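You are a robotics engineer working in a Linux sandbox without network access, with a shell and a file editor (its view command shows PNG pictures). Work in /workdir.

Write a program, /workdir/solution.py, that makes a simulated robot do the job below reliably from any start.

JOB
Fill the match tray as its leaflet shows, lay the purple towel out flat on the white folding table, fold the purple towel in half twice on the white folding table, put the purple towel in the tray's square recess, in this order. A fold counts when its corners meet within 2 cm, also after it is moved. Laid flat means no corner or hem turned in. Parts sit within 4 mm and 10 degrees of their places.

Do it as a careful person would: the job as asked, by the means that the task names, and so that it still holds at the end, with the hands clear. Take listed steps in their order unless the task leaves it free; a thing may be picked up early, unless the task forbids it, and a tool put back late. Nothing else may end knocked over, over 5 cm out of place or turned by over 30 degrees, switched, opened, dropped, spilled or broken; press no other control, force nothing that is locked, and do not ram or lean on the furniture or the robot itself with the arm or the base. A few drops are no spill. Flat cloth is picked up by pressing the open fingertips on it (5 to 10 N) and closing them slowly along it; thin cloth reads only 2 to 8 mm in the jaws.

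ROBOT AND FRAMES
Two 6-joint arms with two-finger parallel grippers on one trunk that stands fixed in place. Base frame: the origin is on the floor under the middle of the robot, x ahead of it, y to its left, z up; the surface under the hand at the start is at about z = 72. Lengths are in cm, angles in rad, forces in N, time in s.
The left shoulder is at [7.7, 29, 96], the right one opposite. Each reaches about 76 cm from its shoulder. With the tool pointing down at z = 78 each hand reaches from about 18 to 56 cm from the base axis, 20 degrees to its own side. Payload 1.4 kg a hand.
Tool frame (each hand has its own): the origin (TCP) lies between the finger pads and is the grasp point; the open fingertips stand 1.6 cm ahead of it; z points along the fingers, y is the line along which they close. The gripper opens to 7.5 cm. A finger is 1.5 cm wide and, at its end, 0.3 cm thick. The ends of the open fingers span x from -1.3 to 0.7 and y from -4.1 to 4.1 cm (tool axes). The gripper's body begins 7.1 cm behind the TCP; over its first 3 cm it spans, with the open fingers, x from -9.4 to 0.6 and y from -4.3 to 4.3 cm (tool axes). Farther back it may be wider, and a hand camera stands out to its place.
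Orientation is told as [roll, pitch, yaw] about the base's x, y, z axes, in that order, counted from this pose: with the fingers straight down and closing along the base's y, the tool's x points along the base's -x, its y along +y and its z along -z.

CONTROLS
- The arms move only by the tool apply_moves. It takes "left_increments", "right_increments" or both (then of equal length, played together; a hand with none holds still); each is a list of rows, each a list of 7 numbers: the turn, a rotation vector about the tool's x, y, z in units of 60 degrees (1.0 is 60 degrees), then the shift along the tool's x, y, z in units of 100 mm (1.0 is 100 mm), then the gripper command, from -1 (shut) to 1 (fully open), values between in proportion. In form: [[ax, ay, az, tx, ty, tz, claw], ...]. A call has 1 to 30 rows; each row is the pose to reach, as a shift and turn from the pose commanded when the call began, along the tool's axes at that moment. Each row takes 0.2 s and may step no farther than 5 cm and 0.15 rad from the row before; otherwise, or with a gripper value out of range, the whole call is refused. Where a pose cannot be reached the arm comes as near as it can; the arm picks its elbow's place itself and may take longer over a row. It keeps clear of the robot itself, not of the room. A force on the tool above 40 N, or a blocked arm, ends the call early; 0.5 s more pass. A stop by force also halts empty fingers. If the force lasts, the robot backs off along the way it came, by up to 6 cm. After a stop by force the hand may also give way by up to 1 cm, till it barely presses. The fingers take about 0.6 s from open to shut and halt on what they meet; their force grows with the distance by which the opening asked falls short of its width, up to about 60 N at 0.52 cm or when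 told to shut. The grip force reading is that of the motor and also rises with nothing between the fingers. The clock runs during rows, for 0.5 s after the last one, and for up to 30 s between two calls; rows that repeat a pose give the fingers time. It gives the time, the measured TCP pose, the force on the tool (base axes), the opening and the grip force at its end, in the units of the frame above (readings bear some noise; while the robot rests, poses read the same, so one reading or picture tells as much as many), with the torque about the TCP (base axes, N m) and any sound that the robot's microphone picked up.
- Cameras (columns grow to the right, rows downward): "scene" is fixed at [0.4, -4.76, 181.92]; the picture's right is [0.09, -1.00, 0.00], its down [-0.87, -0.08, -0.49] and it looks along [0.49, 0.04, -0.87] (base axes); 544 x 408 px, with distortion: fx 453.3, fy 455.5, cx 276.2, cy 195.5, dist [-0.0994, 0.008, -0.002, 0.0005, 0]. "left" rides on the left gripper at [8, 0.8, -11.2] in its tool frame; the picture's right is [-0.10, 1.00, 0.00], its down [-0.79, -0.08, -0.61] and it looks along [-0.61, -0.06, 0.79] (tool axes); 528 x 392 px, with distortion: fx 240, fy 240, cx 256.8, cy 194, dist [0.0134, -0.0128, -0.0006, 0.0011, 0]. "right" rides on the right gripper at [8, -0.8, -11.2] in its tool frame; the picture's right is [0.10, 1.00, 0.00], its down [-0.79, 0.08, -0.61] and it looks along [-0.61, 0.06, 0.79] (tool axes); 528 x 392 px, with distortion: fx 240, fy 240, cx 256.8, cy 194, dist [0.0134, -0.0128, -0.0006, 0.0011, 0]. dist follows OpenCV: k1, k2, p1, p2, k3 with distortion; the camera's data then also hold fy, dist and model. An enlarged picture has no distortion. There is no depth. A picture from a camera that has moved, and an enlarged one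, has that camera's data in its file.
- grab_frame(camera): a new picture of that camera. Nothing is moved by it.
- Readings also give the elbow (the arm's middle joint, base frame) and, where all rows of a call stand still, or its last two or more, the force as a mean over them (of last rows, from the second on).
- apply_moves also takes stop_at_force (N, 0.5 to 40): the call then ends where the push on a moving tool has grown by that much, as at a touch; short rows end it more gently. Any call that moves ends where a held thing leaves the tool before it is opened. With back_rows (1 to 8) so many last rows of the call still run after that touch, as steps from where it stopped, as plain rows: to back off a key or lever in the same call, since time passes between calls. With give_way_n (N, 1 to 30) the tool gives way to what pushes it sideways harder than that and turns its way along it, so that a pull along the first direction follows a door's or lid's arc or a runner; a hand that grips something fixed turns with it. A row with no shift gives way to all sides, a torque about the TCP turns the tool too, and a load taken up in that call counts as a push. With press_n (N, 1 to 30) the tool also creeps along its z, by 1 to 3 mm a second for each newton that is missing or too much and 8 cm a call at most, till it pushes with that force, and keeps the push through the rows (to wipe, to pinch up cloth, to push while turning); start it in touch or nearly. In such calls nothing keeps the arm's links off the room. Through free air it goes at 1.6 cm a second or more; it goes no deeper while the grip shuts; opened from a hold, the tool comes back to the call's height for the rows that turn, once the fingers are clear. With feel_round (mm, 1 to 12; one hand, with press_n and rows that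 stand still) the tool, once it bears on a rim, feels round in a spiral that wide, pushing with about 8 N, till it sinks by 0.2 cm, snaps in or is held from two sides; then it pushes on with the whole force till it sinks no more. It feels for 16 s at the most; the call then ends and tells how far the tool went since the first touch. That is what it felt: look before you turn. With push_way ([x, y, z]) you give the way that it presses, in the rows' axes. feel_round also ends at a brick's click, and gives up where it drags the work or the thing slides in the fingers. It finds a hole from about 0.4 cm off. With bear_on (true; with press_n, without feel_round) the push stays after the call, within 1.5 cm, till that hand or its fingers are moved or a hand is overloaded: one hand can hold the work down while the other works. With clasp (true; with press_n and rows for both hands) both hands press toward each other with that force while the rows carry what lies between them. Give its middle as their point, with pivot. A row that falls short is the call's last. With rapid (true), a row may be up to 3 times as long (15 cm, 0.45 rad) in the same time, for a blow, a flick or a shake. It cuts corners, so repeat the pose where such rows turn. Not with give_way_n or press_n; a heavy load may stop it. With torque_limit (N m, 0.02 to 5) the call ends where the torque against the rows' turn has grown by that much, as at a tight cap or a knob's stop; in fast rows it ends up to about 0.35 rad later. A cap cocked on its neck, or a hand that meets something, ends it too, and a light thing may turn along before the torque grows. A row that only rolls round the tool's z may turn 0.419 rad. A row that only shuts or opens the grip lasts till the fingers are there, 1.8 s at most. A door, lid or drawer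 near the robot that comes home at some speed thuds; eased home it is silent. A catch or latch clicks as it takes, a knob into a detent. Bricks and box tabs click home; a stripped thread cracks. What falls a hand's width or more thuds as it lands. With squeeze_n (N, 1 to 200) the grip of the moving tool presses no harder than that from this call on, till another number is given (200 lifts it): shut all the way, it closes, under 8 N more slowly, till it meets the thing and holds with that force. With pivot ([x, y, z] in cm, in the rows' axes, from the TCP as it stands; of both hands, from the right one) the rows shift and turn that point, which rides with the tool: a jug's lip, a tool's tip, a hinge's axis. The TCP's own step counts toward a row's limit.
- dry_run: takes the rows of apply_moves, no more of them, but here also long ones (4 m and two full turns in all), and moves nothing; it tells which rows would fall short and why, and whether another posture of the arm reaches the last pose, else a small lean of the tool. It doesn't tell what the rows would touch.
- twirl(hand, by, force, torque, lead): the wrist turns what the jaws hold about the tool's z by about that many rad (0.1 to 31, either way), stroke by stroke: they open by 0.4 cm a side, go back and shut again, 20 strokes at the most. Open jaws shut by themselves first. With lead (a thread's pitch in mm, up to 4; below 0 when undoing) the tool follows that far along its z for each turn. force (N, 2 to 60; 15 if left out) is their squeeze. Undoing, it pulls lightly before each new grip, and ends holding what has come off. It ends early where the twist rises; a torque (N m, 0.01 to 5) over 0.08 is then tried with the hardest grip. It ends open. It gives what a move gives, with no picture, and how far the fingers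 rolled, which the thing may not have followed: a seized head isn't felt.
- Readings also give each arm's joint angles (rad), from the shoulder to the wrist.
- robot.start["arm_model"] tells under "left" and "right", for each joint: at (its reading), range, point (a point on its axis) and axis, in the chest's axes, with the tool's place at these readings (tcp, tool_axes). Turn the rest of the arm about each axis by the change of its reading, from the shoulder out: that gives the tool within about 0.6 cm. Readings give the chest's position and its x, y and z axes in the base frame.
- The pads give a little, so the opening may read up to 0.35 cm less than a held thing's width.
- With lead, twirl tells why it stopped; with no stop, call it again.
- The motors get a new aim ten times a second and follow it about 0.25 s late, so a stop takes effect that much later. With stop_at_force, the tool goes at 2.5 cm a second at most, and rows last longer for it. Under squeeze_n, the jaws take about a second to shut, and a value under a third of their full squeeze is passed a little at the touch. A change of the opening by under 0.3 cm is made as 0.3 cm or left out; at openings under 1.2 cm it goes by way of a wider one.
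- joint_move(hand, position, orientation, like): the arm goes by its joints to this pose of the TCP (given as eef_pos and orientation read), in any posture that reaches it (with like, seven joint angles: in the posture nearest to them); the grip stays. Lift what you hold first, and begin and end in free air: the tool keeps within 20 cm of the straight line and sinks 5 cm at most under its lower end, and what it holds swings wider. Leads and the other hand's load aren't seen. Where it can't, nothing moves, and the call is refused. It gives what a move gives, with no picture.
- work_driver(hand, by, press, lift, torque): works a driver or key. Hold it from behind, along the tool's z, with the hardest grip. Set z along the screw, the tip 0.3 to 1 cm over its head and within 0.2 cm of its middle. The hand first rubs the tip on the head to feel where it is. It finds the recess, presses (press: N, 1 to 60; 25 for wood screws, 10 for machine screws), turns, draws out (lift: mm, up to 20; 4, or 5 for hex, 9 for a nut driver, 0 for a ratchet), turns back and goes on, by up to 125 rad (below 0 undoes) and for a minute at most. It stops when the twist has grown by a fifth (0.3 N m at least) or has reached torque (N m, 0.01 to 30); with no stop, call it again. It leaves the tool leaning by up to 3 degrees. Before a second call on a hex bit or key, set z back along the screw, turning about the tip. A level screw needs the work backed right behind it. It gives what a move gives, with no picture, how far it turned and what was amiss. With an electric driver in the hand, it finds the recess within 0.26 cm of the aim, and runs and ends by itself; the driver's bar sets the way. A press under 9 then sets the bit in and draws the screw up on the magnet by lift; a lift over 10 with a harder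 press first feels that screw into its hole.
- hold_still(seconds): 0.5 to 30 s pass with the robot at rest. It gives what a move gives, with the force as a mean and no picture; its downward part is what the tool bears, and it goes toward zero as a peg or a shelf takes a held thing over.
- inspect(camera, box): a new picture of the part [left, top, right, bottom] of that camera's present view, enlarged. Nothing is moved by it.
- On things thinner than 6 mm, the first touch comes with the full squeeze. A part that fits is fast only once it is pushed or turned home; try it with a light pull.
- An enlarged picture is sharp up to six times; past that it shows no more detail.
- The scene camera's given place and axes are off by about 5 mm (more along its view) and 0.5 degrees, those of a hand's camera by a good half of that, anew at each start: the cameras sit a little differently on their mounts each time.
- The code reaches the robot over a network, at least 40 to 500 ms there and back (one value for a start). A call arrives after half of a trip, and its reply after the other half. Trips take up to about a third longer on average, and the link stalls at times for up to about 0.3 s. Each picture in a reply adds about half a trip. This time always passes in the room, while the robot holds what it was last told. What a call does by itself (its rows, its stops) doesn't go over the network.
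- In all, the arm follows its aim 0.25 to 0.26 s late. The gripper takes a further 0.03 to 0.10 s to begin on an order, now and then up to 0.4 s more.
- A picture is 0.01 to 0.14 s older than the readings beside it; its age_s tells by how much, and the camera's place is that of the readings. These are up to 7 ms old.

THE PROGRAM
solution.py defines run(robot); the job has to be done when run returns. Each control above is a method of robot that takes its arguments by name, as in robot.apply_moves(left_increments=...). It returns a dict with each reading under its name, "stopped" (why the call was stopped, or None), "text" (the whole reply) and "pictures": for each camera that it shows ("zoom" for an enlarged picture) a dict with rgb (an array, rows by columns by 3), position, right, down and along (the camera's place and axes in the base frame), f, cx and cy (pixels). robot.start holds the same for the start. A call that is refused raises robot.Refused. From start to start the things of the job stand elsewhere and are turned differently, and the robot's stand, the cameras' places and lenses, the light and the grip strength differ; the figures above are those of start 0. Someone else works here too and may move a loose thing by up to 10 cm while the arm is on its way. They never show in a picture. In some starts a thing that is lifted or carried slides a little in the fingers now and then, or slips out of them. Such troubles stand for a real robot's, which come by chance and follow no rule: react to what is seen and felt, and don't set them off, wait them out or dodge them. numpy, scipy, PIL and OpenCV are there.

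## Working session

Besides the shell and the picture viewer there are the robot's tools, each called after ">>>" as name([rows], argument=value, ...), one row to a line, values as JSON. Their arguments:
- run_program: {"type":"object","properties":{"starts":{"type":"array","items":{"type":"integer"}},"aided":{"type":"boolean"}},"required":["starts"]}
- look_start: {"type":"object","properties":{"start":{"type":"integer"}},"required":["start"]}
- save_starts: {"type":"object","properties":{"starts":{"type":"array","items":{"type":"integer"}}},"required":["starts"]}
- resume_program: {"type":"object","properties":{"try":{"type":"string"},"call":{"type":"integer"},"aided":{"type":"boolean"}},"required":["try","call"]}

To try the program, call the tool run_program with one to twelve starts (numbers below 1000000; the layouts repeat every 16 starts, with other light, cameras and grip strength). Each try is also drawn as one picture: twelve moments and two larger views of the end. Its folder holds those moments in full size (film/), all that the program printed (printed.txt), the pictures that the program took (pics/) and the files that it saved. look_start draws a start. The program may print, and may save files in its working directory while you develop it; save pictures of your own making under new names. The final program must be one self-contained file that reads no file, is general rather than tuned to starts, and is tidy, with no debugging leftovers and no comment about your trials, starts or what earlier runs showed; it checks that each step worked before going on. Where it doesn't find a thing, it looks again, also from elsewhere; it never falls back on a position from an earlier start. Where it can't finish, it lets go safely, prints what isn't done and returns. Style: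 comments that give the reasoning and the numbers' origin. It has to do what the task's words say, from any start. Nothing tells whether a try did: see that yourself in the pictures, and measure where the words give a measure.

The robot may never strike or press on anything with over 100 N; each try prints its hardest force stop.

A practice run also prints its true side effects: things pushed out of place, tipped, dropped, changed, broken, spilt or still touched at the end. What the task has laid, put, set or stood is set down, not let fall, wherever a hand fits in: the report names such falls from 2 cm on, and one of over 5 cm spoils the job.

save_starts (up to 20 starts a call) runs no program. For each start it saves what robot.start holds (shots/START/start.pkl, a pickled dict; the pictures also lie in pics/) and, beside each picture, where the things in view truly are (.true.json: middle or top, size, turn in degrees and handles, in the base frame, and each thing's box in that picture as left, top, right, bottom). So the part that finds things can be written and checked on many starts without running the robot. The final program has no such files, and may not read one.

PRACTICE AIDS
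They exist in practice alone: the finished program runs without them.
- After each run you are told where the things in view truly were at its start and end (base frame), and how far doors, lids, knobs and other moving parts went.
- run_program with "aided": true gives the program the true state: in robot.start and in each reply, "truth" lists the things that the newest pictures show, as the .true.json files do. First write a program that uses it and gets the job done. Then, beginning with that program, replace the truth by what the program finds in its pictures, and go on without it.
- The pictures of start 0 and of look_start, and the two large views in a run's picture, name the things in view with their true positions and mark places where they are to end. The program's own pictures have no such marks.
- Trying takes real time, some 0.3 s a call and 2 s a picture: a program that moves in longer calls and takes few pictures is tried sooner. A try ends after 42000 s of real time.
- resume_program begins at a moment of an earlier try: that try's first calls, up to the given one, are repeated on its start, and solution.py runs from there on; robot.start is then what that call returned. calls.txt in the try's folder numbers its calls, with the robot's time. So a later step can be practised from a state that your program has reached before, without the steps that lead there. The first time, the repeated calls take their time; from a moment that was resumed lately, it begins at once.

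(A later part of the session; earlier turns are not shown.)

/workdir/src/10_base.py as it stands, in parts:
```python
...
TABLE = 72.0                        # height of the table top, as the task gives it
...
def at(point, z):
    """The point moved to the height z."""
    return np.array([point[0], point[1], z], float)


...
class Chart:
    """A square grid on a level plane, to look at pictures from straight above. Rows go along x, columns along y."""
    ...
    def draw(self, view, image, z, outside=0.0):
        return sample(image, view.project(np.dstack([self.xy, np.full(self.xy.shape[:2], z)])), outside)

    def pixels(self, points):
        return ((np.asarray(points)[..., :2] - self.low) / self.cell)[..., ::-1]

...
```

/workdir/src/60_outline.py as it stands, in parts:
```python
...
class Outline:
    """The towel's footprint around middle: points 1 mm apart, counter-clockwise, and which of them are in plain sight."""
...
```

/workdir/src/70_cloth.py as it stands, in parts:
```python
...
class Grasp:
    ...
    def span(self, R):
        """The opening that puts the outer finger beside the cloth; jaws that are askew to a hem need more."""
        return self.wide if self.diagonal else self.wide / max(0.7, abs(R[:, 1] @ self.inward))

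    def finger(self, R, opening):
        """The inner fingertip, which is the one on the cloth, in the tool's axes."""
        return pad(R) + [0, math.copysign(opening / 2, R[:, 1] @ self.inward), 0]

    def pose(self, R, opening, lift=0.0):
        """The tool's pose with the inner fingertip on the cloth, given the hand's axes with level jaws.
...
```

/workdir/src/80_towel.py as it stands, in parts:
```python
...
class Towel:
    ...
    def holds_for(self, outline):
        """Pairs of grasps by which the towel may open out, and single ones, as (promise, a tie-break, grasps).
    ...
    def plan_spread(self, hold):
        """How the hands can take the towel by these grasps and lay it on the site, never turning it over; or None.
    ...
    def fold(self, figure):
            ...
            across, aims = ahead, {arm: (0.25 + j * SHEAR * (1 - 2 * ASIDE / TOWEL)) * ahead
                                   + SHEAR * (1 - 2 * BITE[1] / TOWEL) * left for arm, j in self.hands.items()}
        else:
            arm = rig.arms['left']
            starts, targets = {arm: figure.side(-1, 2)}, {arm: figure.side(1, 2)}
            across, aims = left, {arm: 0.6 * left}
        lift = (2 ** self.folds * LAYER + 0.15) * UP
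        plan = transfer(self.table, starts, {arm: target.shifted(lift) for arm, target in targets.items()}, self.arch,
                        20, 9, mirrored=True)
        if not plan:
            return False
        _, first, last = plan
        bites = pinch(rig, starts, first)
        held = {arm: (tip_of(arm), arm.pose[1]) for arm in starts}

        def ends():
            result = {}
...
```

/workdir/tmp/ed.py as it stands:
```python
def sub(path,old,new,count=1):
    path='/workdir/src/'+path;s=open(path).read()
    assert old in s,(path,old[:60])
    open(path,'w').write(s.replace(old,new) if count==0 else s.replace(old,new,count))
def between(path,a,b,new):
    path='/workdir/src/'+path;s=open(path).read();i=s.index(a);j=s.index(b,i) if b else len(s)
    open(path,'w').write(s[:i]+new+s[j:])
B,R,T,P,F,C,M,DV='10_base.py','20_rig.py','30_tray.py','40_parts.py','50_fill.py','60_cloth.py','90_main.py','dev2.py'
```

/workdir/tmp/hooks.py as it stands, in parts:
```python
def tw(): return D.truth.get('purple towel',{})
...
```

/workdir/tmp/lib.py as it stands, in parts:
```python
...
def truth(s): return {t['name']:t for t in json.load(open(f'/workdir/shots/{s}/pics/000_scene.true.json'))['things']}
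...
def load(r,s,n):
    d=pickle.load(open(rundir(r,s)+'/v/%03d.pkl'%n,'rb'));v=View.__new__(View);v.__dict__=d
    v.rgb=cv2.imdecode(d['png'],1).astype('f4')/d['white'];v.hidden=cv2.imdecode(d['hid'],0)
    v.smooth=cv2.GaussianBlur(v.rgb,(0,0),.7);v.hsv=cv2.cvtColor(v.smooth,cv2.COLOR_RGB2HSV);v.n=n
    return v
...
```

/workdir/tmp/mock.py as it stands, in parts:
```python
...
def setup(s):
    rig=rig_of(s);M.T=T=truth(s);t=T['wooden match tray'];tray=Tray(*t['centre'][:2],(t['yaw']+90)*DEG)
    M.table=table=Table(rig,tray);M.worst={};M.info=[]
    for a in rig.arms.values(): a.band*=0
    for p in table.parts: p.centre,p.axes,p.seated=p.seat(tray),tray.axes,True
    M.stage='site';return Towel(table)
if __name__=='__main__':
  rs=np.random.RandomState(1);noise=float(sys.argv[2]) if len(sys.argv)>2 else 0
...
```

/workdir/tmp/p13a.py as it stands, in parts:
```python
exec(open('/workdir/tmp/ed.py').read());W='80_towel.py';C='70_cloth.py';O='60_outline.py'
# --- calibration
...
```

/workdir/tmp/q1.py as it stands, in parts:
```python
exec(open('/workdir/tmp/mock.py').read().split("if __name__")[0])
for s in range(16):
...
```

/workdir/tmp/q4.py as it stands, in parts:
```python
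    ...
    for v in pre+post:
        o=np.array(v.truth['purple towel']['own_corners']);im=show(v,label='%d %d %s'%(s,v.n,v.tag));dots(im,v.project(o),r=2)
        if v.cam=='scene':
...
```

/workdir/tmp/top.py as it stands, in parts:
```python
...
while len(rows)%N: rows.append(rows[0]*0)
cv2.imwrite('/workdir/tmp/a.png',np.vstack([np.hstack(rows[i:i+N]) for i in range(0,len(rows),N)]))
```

```bash
cd /workdir && python3 - <<'E'
exec(open('/workdir/tmp/ed.py').read());W='80_towel.py'
sub(W,"20, 9, mirrored=True","30, 9, mirrored=True")
E
cat > tmp/u2.py <<'E'
# u2.py RUN "[(start,n),...]" : what holds_for/plan_spread would choose now on logged views -> tmp/a.png
import sys
A=sys.argv;exec(open('/workdir/tmp/mock.py').read().split("if __name__")[0])
run=int(A[1]);ims=[];S=200;last=None
for s,n in eval(A[2]):
    if s!=last: tw=setup(s%16);last=s
    holds=[];k=n
    while True:
        v=load(run,s,k)
        if v.cam=='scene' and v.tag=='see': break
        k-=1
    t=load(run,s,n).truth['purple towel'];m=at(t['centre'],TABLE);tw.middle=m
    for q in range(k,n+1):
        v=load(run,s,q);holds+=tw.holds_for(Outline([v],m,28,1))
    t0=time.time();tried=[];plan=None
    for pr,_,h in sorted(holds,reverse=True):
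        plan=tw.plan_spread(h)
        if plan: break
        tried.append(pr)
    ch=Chart(m-21,m+21,42/S);im=np.clip(ch.draw(v,v.rgb,72.6)[:S,:S][::-1,::-1,::-1]*235,0,255).astype('u1').copy();P=lambda p:(S-1-ch.pixels(np.array(p))).astype(int).tolist()
    for j,c in enumerate(t['own_corners']): cv2.circle(im,P(c),2,(0,255,0),-1);cv2.putText(im,str(j+1),P(c),0,.45,(0,0,255),1)
    if plan:
        for a,g in plan[3].items():
            R=plan[1][a];w=np.sign(R[:,1]@g.inward)*R[:,1];p,Q=g.pose(R,g.span(R));i=p+Q@g.finger(R,g.span(R));col=(0,255,255) if a.side=='left' else (255,255,0)
            cv2.line(im,P(i),P(i-w*g.span(R)),col,2);cv2.circle(im,P(i),3,col,-1)
        cv2.putText(im,'p%.2f way%d skip%d(%.2f) %.0fs'%(pr,round(plan[5][0]),len(tried),max(tried,default=0),time.time()-t0),(2,S-4),0,.4,(0,0,200),1)
    cv2.putText(im,'%d/%d'%(s,n),(2,12),0,.42,(0,0,0),1);ims.append(im)
while len(ims)%8: ims.append(ims[0]*0)
cv2.imwrite('/workdir/tmp/a.png',np.vstack([np.hstack(ims[i:i+8]) for i in range(0,len(ims),8)]))
E
time python3 tmp/u2.py 24 "[(96,69),(96,73),(96,78),(99,60),(99,67),(99,72),(99,79),(99,89),(103,60),(103,72),(103,84),(104,67),(104,73),(104,80),(104,86),(104,93),(105,59),(106,61),(106,66),(106,72),(106,79),(107,62),(107,74),(107,79),(107,84),(107,91),(108,56),(108,65),(108,73),(108,79),(110,59),(110,64),(110,71),(111,64),(111,70),(111,75),(111,81),(111,102),(111,108),(99,99)]"
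```

```text
real	2m35.951s
user	2m31.882s
sys	0m3.814s
```

View /workdir/tmp/a.png

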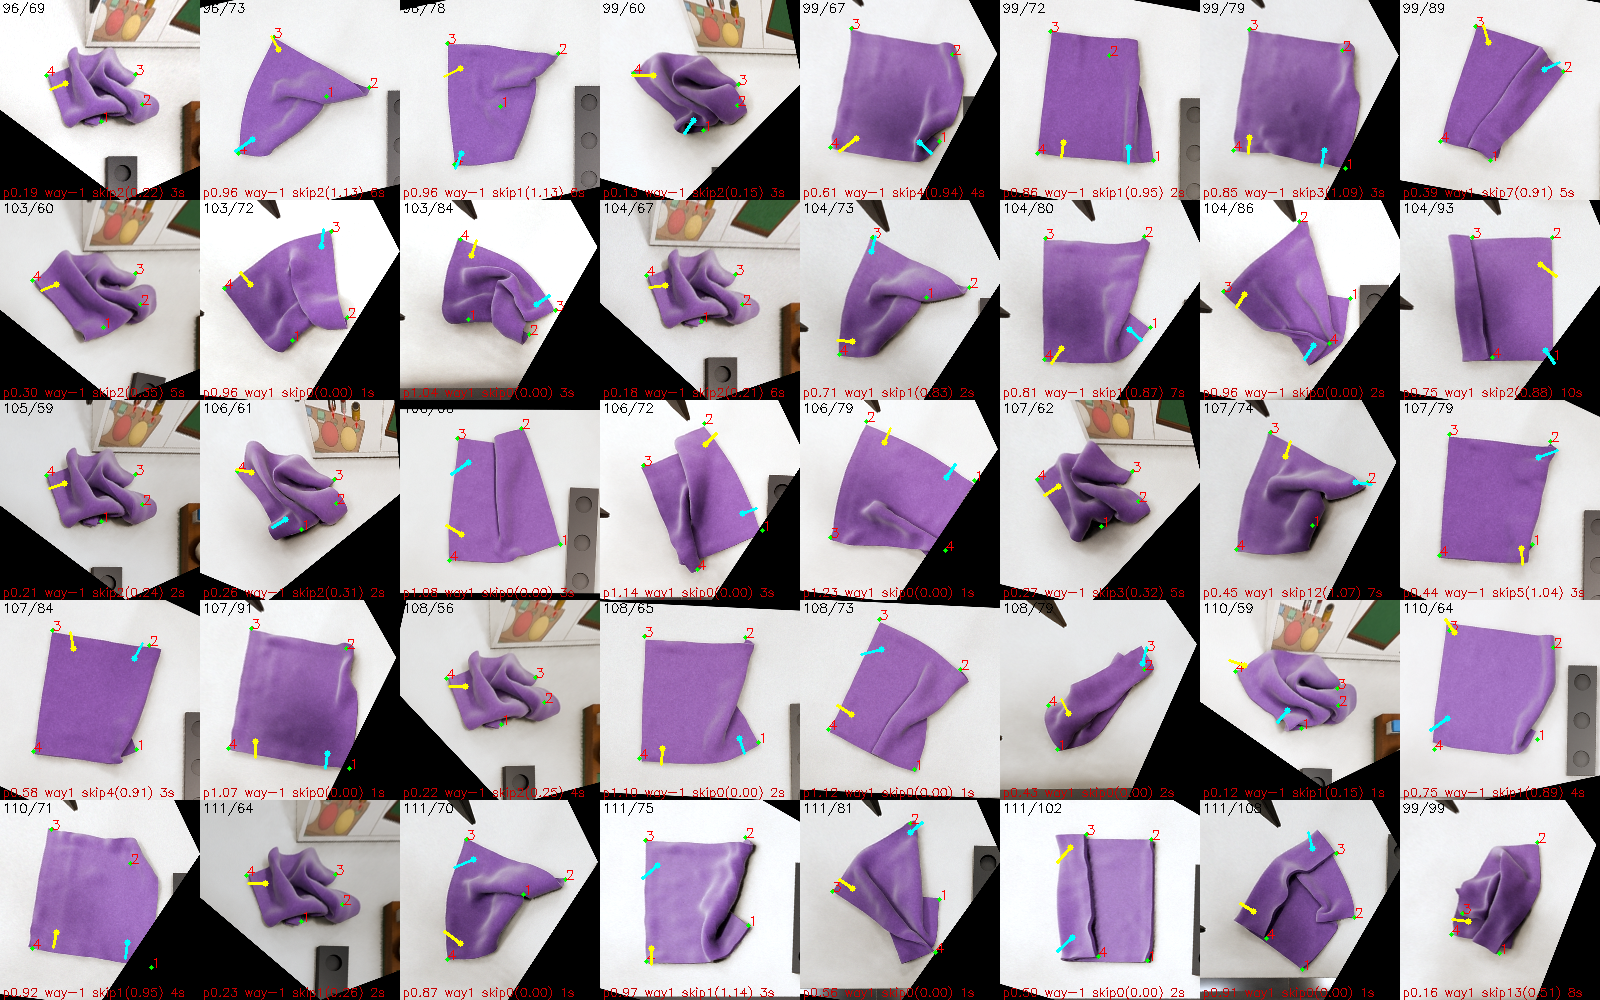

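```bash
cd /workdir; wc -l src/*.py; cat src/80_towel.py
```

```text
   227 src/10_base.py
   326 src/20_rig.py
   362 src/30_tray.py
   192 src/40_parts.py
   497 src/50_fill.py
   126 src/60_outline.py
   307 src/70_cloth.py
   391 src/80_towel.py
    34 src/90_main.py
   111 src/base.py
    46 src/dev.py
    87 src/dev2.py
  2706 total


# ------------------------------------------------------------------------------------------ the towel's three steps

HANG = 25.5     # fingertips this high over the table hold the towel by two corners just clear of it
# In the second fold the inner layer takes the shorter way, and ends pi * LAYER, 1.7 cm, past the outer one. The first
# fold makes up for most of that: its upper hem lies 0.8 cm short by itself, and is set this far toward the end that stays.
SHEAR = 0.45
ROUNDS = 16     # looks at the towel, each followed by one step; the job usually takes five or six
ASIDE = 5.0     # a pinch leaves a crease that would curl a corner for good, so hems are pinched this far from their ends


class Figure:
    """The towel lying as an oblong, with the axes ahead and left that are nearest to the robot's own."""

    def __init__(self, corners):
        self.middle = corners.mean(0)
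        edges = np.roll(corners, -1, 0) - corners
        self.ahead = max((unit(k * (edges[i] - edges[i + 2])) for i in (0, 1) for k in (1, -1)), key=lambda way: way[0])
        self.left = np.cross(UP, self.ahead)
        self.corners = {(i, j): corners[(corners @ (i * self.ahead + j * self.left)).argmax()]
                        for i in (1, -1) for j in (1, -1)}
        self.depths = [norm(self.corners[1, j] - self.corners[-1, j]) for j in (1, -1)]
        self.widths = [norm(self.corners[i, 1] - self.corners[i, -1]) for i in (1, -1)]

    @staticmethod
    def upright(middle, half, yaw):
        return Figure(square_about(middle, half, yaw)[[0, 2, 3, 1]])

    def hem(self, i, j, aside=ASIDE, edges=2):
        """The grasp on the far (i = 1) or near (-1) hem, beside its left (j = 1) or right (-1) corner."""
        return Grasp(self.corners[i, j], [i * self.ahead, j * self.left][:edges], 1, aside)

    def side(self, j, layers):
        """The grasp in the middle of a stack's left or right side."""
        return Grasp(self.corners[-1, j], [j * self.left, -self.ahead], layers, np.mean(self.depths) / 2)

    def shows(self, folds):
        """Whether its size is that of the towel after so many folds. A fold that is 2 cm off adds 1 cm to the half."""
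        whole, half = (TOWEL - 1.4, TOWEL + 2.0), (TOWEL / 2 - 1.3, TOWEL / 2 + 1.6)
        return all(low < size < high for sizes, (low, high) in
                   ((self.depths, half if folds else whole), (self.widths, half if folds == 2 else whole)) for size in sizes)


class Towel:
    """The work on the towel. folds tells how far it has got: None, 0 (laid flat), 1 or 2."""

    def __init__(self, table):
        self.table, self.rig = table, table.rig
        self.hands = dict(zip(self.rig.arms.values(), (1, -1)))     # each arm's own side
        self.middle, self.folds, self.tried = table.tray.point(10, 30, TABLE), None, []
        area = table.tray.point(0, 44, TABLE)
        views = list(itertools.islice(table.views_of(area, 42), 1))
        self.rig.park(*self.hands, clear=square_about(area, 16))
        self.chart, self.bare = bare_table(self.rig.look(), *views, towel_too=True)
        self.site = self.find_site()

    def room(self, points):
        """How far the bare table reaches around these points."""
        return sample(self.bare, self.chart.pixels(points))

    def find_site(self):
        """The place for the flat towel: on bare table, clear of the shelf, each corner in easy reach of its arm."""
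        def cost(site):
            points = square_about(at(site, TABLE), TOWEL / 2, site[2], 9)
            reach = max(norm(points[i, :2] - SHOULDER[side][:2]) for i, side in ((80, 'left'), (72, 'right')))
            # The towel lands up to 2.5 cm off, and on its right a finger has to come down beside it later.
            free = self.room(points).reshape(9, 9)
            return (3 * max(0, 2.5 - free.min()) + 1.5 * max(0, 4.5 - free[:5, 0].min()) + 0.3 * max(0, reach - 54)
                    + 2 * max(0, reach - 61) + max(0, 26.5 - points[:, 0].min()) + 3 * abs(site[2])
                    + max(0, self.table.first_tray.local(points)[:, 0].max() + 5 - LEAFLET))

        x, y, yaw = min(itertools.product(range(36, 48), range(-10, 36), np.arange(-40, 41, 8) * DEG), key=cost)
        return Figure.upright(np.array([x, y, TABLE]), TOWEL / 2, yaw)

    def see(self):
        """The towel's figure, if it lies as an oblong, and the holds for spreading it.

        The hands' cameras help out where the scene camera shows neither a whole oblong nor a good hold.
        """
        table, rig, holds = self.table, self.rig, []
        rig.park(*self.hands, clear=square_about(self.middle, 16))
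        found = towel_middle(rig.look())
        for arm in self.hands:
            found = found or search_with_hand(rig, arm, towel_middle)
        if not found:
            raise Trouble('the towel was not found')
        self.middle = found[0]
        for view in itertools.chain([rig.look(None, square_about(self.middle, 17), 2.0)], table.views_of(self.middle, 42, 20)):
            view.hidden = table.covered(view, table.parts)
            outline = Outline([view], self.middle, 28, 2 ** (self.folds or 0))
            corners = outline.oblong()
            holds += self.holds_for(outline)
            if corners is not None and outline.seen.mean() > 0.93:
                return Figure(corners), holds
            if self.folds is None and outline.seen.all() and outline.area < 580 and max(holds, default=[0])[0] > 0.5:
                break
        return None, holds

    # ---- laying it flat

    def holds_for(self, outline):
        """Pairs of grasps by which the towel may open out, and single ones, as (promise, a tie-break, grasps).

        Best are two neighbouring corners, a hem's length apart; then a corner and the other end of what shows of its
        hem. Either leaves the two trailing corners free for the next round. A heap can also be towed by one corner,
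        which draws it out and into reach, but would spoil a towel that is mostly open. What has been tried promises less.
        """
        tips, count, options = outline.tips(), len(outline.points), []
        towing = 0.03 + ramp(outline.area, 430, 300)

        def beside(i, sense):
            """The grasp on the hem that leaves a tip forward (1) or backward (-1), if enough of that hem shows."""
            corner, run = tips[i][1], outline.hem(i, sense)
            along = unit(at(outline.points[(i + sense * min(run, 80)) % count], TABLE) - corner)
            # A short hem has to leave room for both hands.
            return run >= 55 and Grasp(corner, [sense * np.cross(along, UP), -along], 1, np.interp(run, (140, 200), (3, ASIDE)))

        corners = {i: Grasp(place, sides) for i, (_, place, sides) in tips.items()}
        for i, (likeness, corner, _) in tips.items():
            options.append((0.1 * towing * likeness, [corners[i]]))
            for j in tips:
                between = tips[j][1] - corner
                if not 12 < norm(between) < TOWEL + 1.5:
                    continue
                # Neighbouring corners have the cloth to one side of them; a hold across the middle leaves it doubled.
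                promise = (math.sqrt((likeness + 0.05) * (tips[j][0] + 0.05)) * (0.4 + ramp(norm(between), 20, 24.5))
                           * ramp(cross(unit(between), outline.middle - corner), 0, 5) ** 2)
                for first, second in itertools.product((beside(i, 1), corners[i]), (beside(j, -1), corners[j])):
                    if first and second and promise > 0.02:
                        options.append((promise * (1 - 0.15 * (first.diagonal + second.diagonal)), [first, second]))
            for sense in 1, -1:
                run = outline.hem(i, sense)
                if run >= 100:
                    first = beside(i, sense)
                    spot = at(outline.points[(i + sense * min(run - 15, round(10 * (TOWEL - ASIDE)))) % count], TABLE)
                    options += [(likeness * run / 380, [first, Grasp(spot, first.sides[:1])]),
                                (towing * likeness * run / 450, [first])]
        return [(promise * 0.85 ** sum(norm(grasp.spot - old) < 4 for grasp in hold for old in self.tried), id(hold), hold)
                for promise, hold in options]

    def plan_spread(self, hold):
        """How the hands can take the towel by these grasps and lay it on the site, never turning it over; or None.

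        Returns (cost, their first axes, their last axes, the grasps, the grasps at the end, the way of the laying).
        """
        site, options = self.site, []
        for arms, i in itertools.product(itertools.permutations(self.hands, len(hold)), (1, -1)):
            starts = {arm: hold[arms.index(arm)] for arm in self.hands if arm in arms}
            left, right = (list(starts.values())[k].point for k in (0, -1))
            ends = {arm: site.hem(i, self.hands[arm], start.aside, len(start.sides)) for arm, start in starts.items()}
            way, plan, extra = i * site.ahead, None, 0.0
            if len(hold) == 1:
                goal = ends[arms[0]].point
                pull = unit(goal - left)
                plan = norm(goal - left) > 10 and transfer(self.table, starts, ends, self.towing, 40, 60)
                # A tow back across the heap would only roll it over; and what trails should end on the site.
                extra = 4 * pull @ hold[0].inward + norm(goal - 14 * pull - site.middle) / 3
            elif i * cross(left - right, self.middle - right) > 0:
                # Cloth on the robot's side of the hands is laid down outward, the hands ending at the far edge.
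                # They stay as far apart as they are. One that holds a plain hem takes all of the shortfall.
                loose = [arm for arm, grasp in starts.items() if len(grasp.sides) == 1] or list(starts)
                shortfall = np.subtract(*(math.dist(*(grasp.spot for grasp in each.values())) for each in (ends, starts)))
                for arm in loose:
                    ends[arm] = ends[arm].shifted(-shortfall / len(loose) * self.hands[arm] * site.left)
                plan = transfer(self.table, starts, ends, functools.partial(self.raising, way), 40, 70)
            if plan:
                options.append((plan[0] + extra, *plan[1:], starts, ends, way))
        return min(options, key=lambda option: option[0], default=None)

    @staticmethod
    def towing(starts, ends):
        """The curve that drags the heap over the table by one corner; sideways at first, to get round the ball rest."""
        return lambda t: {arm: (start + (ends[arm][0] - start) * [t ** 1.6, t, t] + min(2.0, 20 * t, 20 - 20 * t) * UP,
                                blend(R, ends[arm][1], t)) for arm, (start, R) in starts.items()}

    @staticmethod
    def raising(way, starts, ends):
        """The curve from the pinches up to where the towel hangs, ready to be laid down along way to the ends."""
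        (middle, across), (goal, onward) = (
            (np.mean(points, 0), (points[0] - points[-1]) * [1, 1, 0])
            for points in ([point for point, _ in stops.values()] for stops in (starts, ends)))
        # The laying is 31 cm long, so that it drags the towel's trailing edge straight; the shelf may cut it short.
        goal = goal - min(31.0, (goal[0] - 20.5) / max(way[0], 0.1)) * way
        turn = wrap(heading(onward) - heading(across))

        def curve(t):
            centre = at(middle + t * t * (goal - middle), middle[2] + (TABLE + HANG - middle[2]) * t * (2 - t))
            return {arm: (centre + sign * (0.5 - 0.02 * t) * rot([0, 0, t * t * turn]) @ across,
                          blend(starts[arm][1], ends[arm][1], t)) for arm, sign in zip(starts, (1, -1))}

        return curve

    def spread(self, holds):
        """One round of laying flat, by the most promising hold that the arms can take."""
        rig = self.rig
        plan = next(filter(None, (self.plan_spread(hold) for *_, hold in sorted(holds, reverse=True))), None)
        if plan is None:
            raise Trouble('no place on the towel could be reached')
        _, first, last, starts, ends, way = plan
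        before, self.tried = self.tried, self.tried + 4 * [grasp.spot for grasp in starts.values()]
        pinch(rig, starts, first)
        stops = {arm: ends[arm].held(R) for arm, R in last.items()}
        route = self.towing if len(starts) == 1 else functools.partial(self.raising, way)
        curve = route({arm: (tip_of(arm), arm.pose[1]) for arm in starts}, stops)
        follow(rig, curve, 4, 0.0, 0.08)
        self.tried = []
        follow(rig, curve, 18, 0.08)
        if len(starts) == 2:
            self.lay(curve(1.0), stops)
            self.tried = before[-4:] + [tip_of(arm) for arm in ends]
        self.middle = self.site.middle
        release(rig, {arm: end.shifted(tip_of(arm) - stops[arm][0]) for arm, end in ends.items()}, last)

    def lay(self, aloft, stops):
        """Pulls the hanging towel taut, and lays it down, dragging it after the hands to their stops."""
        top, goal = (np.mean([point for point, _ in each.values()], 0) for each in (aloft, stops))

        def hands(centre, span):
            return {arm: (centre + self.hands[arm] * span / 2 * self.site.left, R) for arm, (_, R) in stops.items()}

        span = asked = math.dist(*map(tip_of, stops))
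        # The arms are springs: once the cloth is taut they lag, and 8 mm of that is a pull of 2 to 4 N.
        while asked - span < 0.8 and asked < TOWEL + 2:
            asked += 1.3
            follow(self.rig, lambda t: hands(top, span + t * (asked - span)), 3)
            span = math.dist(*map(tip_of, stops))
        # The trailing edge first brushes the table, which flips a curled corner back before it can be caught under.
        follow(self.rig, lambda t: hands(at(top + min(1.0, t / 0.9) * (goal - top),
                                            TABLE + np.interp(t, (0, 0.3, 0.86, 1), (HANG, HANG - 5, 1.3, 0.5))), span), 26)

    # ---- folding it

    @staticmethod
    def arch(starts, ends):
        """The curve of a fold. It rises at 55 degrees: any steeper, it would pull the half that stays after it."""
        return lambda t: {arm: (start + t * (ends[arm][0] - start)
                                + 0.45 * norm(ends[arm][0] - start) * math.sin(math.pi * t) * UP, blend(R, ends[arm][1], t))
                          for arm, (start, R) in starts.items()}

    def fold(self, figure):
        """Folds the far half onto the near one with both hands, or then the right half onto the left one with one hand.

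        The pinched spot goes to its mirror image. Returns False if the arms can't do that where the towel lies.
        """
        rig, ahead, left = self.rig, figure.ahead, figure.left
        if self.folds == 0:
            if self.room(figure.corners[-1, -1] + TOWEL / 4 * ahead) < min(1.2, self.room(self.site.corners[-1, -1]) - 2):
                return False    # the second fold's outer finger would come down on something
            starts, targets = ({arm: figure.hem(i, j) for arm, j in self.hands.items()} for i in (1, -1))
            # Cloth doesn't shear, so the upper layer can only be set aside by turning it about the crease's middle.
            # A hem that is let go unrolls 2.5 mm past the mirror image.
            across, aims = ahead, {arm: (0.25 + j * SHEAR * (1 - 2 * ASIDE / TOWEL)) * ahead
                                   + SHEAR * (1 - 2 * BITE[1] / TOWEL) * left for arm, j in self.hands.items()}
        else:
            arm = rig.arms['left']
            starts, targets = {arm: figure.side(-1, 2)}, {arm: figure.side(1, 2)}
            across, aims = left, {arm: 0.6 * left}
        lift = (2 ** self.folds * LAYER + 0.15) * UP
        plan = transfer(self.table, starts, {arm: target.shifted(lift) for arm, target in targets.items()}, self.arch,
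                        30, 9, mirrored=True)
        if not plan:
            return False
        _, first, last = plan
        bites = pinch(rig, starts, first)
        held = {arm: (tip_of(arm), arm.pose[1]) for arm in starts}

        def ends():
            result = {}
            for arm, target in targets.items():
                p, R = target.pose(last[arm], target.shut)
                spot = target.point + bites[arm] - 2 * (bites[arm] @ across) * across + aims[arm]
                result[arm] = target.shifted(at(spot - p - R @ target.finger(last[arm], target.shut), 0.0) + lift)
            return result

        def curve():
            return self.arch(held, {arm: end.held(last[arm]) for arm, end in ends().items()})

        follow(rig, curve(), 4, 0.0, 0.1)
        follow(rig, curve(), 16, 0.1, 0.8)
        targets = {arm: target.found_by(rig, arm) or target for arm, target in targets.items()}
        follow(rig, curve(), 7, 0.8, 0.98)
        trim(rig, {arm: (*end.pose(last[arm], end.shut), 0.0) for arm, end in ends().items()})
        release(rig, ends(), last)
        self.folds += 1
        return True

    # ---- putting it in the tray

    @staticmethod
    def sledging(arm, start, end, scooped, first, last):
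        """The curve that draws the packet along behind its raised crease, from the fingertips' pose scooped.

        Hanging free, its layers would swing apart. 4.5 cm up, the leading edge clears the ball rest and the tray's rim.
        """
        (origin, R0), (goal, R1) = scooped, end.held(last)
        length = norm(goal - origin)
        knots = np.array([origin, origin - length / 4 * start.inward, goal + length / 2 * end.inward, goal])

        def curve(t):
            place = np.array([(1 - t) ** 3, 3 * t * (1 - t) ** 2, 3 * t * t * (1 - t), t ** 3]) @ knots
            gone = norm((place - origin)[:2])
            rise = min(1.0, gone / 3, norm((place - goal)[:2]) / 7)
            R = blend(blend(R0, start.held(first)[1], ramp(gone, 2, 10)), R1, ramp(t, 0.25, 0.75))
            return {arm: (at(place, place[2] + rise * (TABLE + 4.5 - place[2])), R)}

        return curve

    def plan_stow(self, arm, figure):
        """The grasps and the hand's axes at both ends of the packet's way, as (start, end, first, last).

        The hand stays square to the packet. Its tilt and the packet's place in the recess, where there are 2.5 cm to
        spare, are chosen so that it passes between the shelf and the balls.
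        """
        table, tray, start, yaw = self.table, self.table.tray, figure.side(-1, 4), heading(figure.ahead)
        turn = rot([0, 0, tray.yaw - yaw])
        for tilt, shift in sorted(itertools.product(range(-12, 37, 4), np.arange(-3, 4) * 0.5),
                                  key=lambda choice: abs(choice[0] - 6) / 10 + abs(choice[1])):
            end = Grasp(tray.point(RECESS_U + shift, 0, TRAY_FLOOR) + turn @ (start.point - figure.middle),
                        [turn @ side for side in start.sides], 4, start.aside)
            first, last = attitude(yaw, tilt * DEG), attitude(tray.yaw, tilt * DEG)
            p, R, _ = start.scooping(first, 2.2, 1.1)
            poses = [(p, R, 1.1), start.scooping(first, -1.2, 4.0)]
            poses += [(*end.pose(last, end.wide + 0.9, lift), end.wide + 0.9) for lift in (0, HOVER)]
            if (all(arm.slack(p, R) > 0.02 and table.clearance(p + gripper_points(arm, gap) @ R.T, None, False) > 0.5
                    for p, R, gap in poses)
                    and passable(table, self.sledging(arm, start, end, (p + R @ pad(R), R), first, last))):
                return start, end, first, last
        raise Trouble('the recess is out of reach')

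    def stow(self, figure):
        """Takes the packet by its last crease, where no layer can slip out or shift, and lays it in the recess."""
        table, rig, arm = self.table, self.rig, self.rig.arms['right']
        pose = table.lookout(arm, table.tray.point(0, 0), 34)
        if pose:
            rig.go(arm, *pose, OPEN)
            table.update_tray(arm)
        start, end, first, last = self.plan_stow(arm, figure)
        scoop(rig, arm, start, first)
        curve = self.sledging(arm, start, end, (tip_of(arm), arm.pose[1]), first, last)
        follow(rig, curve, 8, 0.0, 0.15)
        follow(rig, curve, 30, 0.15)
        release(rig, {arm: end}, {arm: last})
        self.middle = table.tray.point(RECESS_U, 0, TRAY_FLOOR)

    def stowed(self):
        """Whether a hand's picture shows the packet inside the recess, no larger than it should be."""
        for view in self.table.views_of(self.middle, 30, 13):
            outline = Outline([self.table.measure_tray(view) or view], self.middle, 16, 4)
            if outline.area > 100 and outline.seen.mean() > 0.9:
                inside = self.table.tray.local(np.c_[outline.points, np.zeros(len(outline.points))])[:, :2] - (RECESS_U, 0)
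                sizes = cv2.minAreaRect(outline.points.astype(np.float32))[1]
                return (abs(inside) < np.add(RECESS_HALF, 0.3)).all() and max(sizes) < TOWEL / 2 + 3
        return False

    def put_down(self):
        """After a mishap: whatever the shut jaws may still hold is laid down across the site, and let go."""
        rig, site = self.rig, self.site
        arms = [arm for arm in self.hands if arm.opening == 0]
        if not arms:
            return
        tips = {arm: tip_of(arm) for arm in arms}
        middle = np.mean(list(tips.values()), 0)
        if middle[2] > TABLE + 7:
            side = math.copysign(1, (middle - site.middle) @ site.ahead)
            for place in at(site.middle + 5 * side * site.ahead, middle[2]), at(site.middle - 8 * side * site.ahead, TABLE + 2):
                rig.move(in_step({arm: (*tip_pose(arm, at(tips[arm] - middle + place, place[2]), arm.pose[1]), 0.0)
                                  for arm in arms}, 2.0), touching=True)
        else:
            rig.move(in_step({arm: (*tip_pose(arm, at(tips[arm], min(tips[arm][2], TABLE + 3)), arm.pose[1]), 0.0)
                              for arm in arms}, 1.0), touching=True)
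        # A rolled hand rises as it opens, or its lower finger would push on the table.
        for rises in {arm: 2.3 * abs(arm.pose[1][2, 1]) for arm in arms}, dict.fromkeys(arms, HOVER):
            rig.move(in_step({arm: (arm.pose[0] + rises[arm] * UP, arm.pose[1], 4.5) for arm in arms}, 0.8), touching=True)

    def work(self):
        """Looks, and does the next step that the towel's shape allows. A shape that is wrong is laid flat anew."""
        for _ in range(ROUNDS):
            figure, holds = self.see()
            self.folds = next((folds for folds in (self.folds or 0, 0) if figure and figure.shows(folds)), None)
            try:
                if self.folds == 2:
                    self.stow(figure)
                    if self.stowed():
                        return
                elif self.folds is None or not self.fold(figure):
                    self.folds = None
                    self.spread(holds)
            except (Mishap, self.rig.robot.Refused):
                self.put_down()
        raise Trouble('the towel would not ' + ('lie flat' if self.folds is None else 'stay folded'))
```

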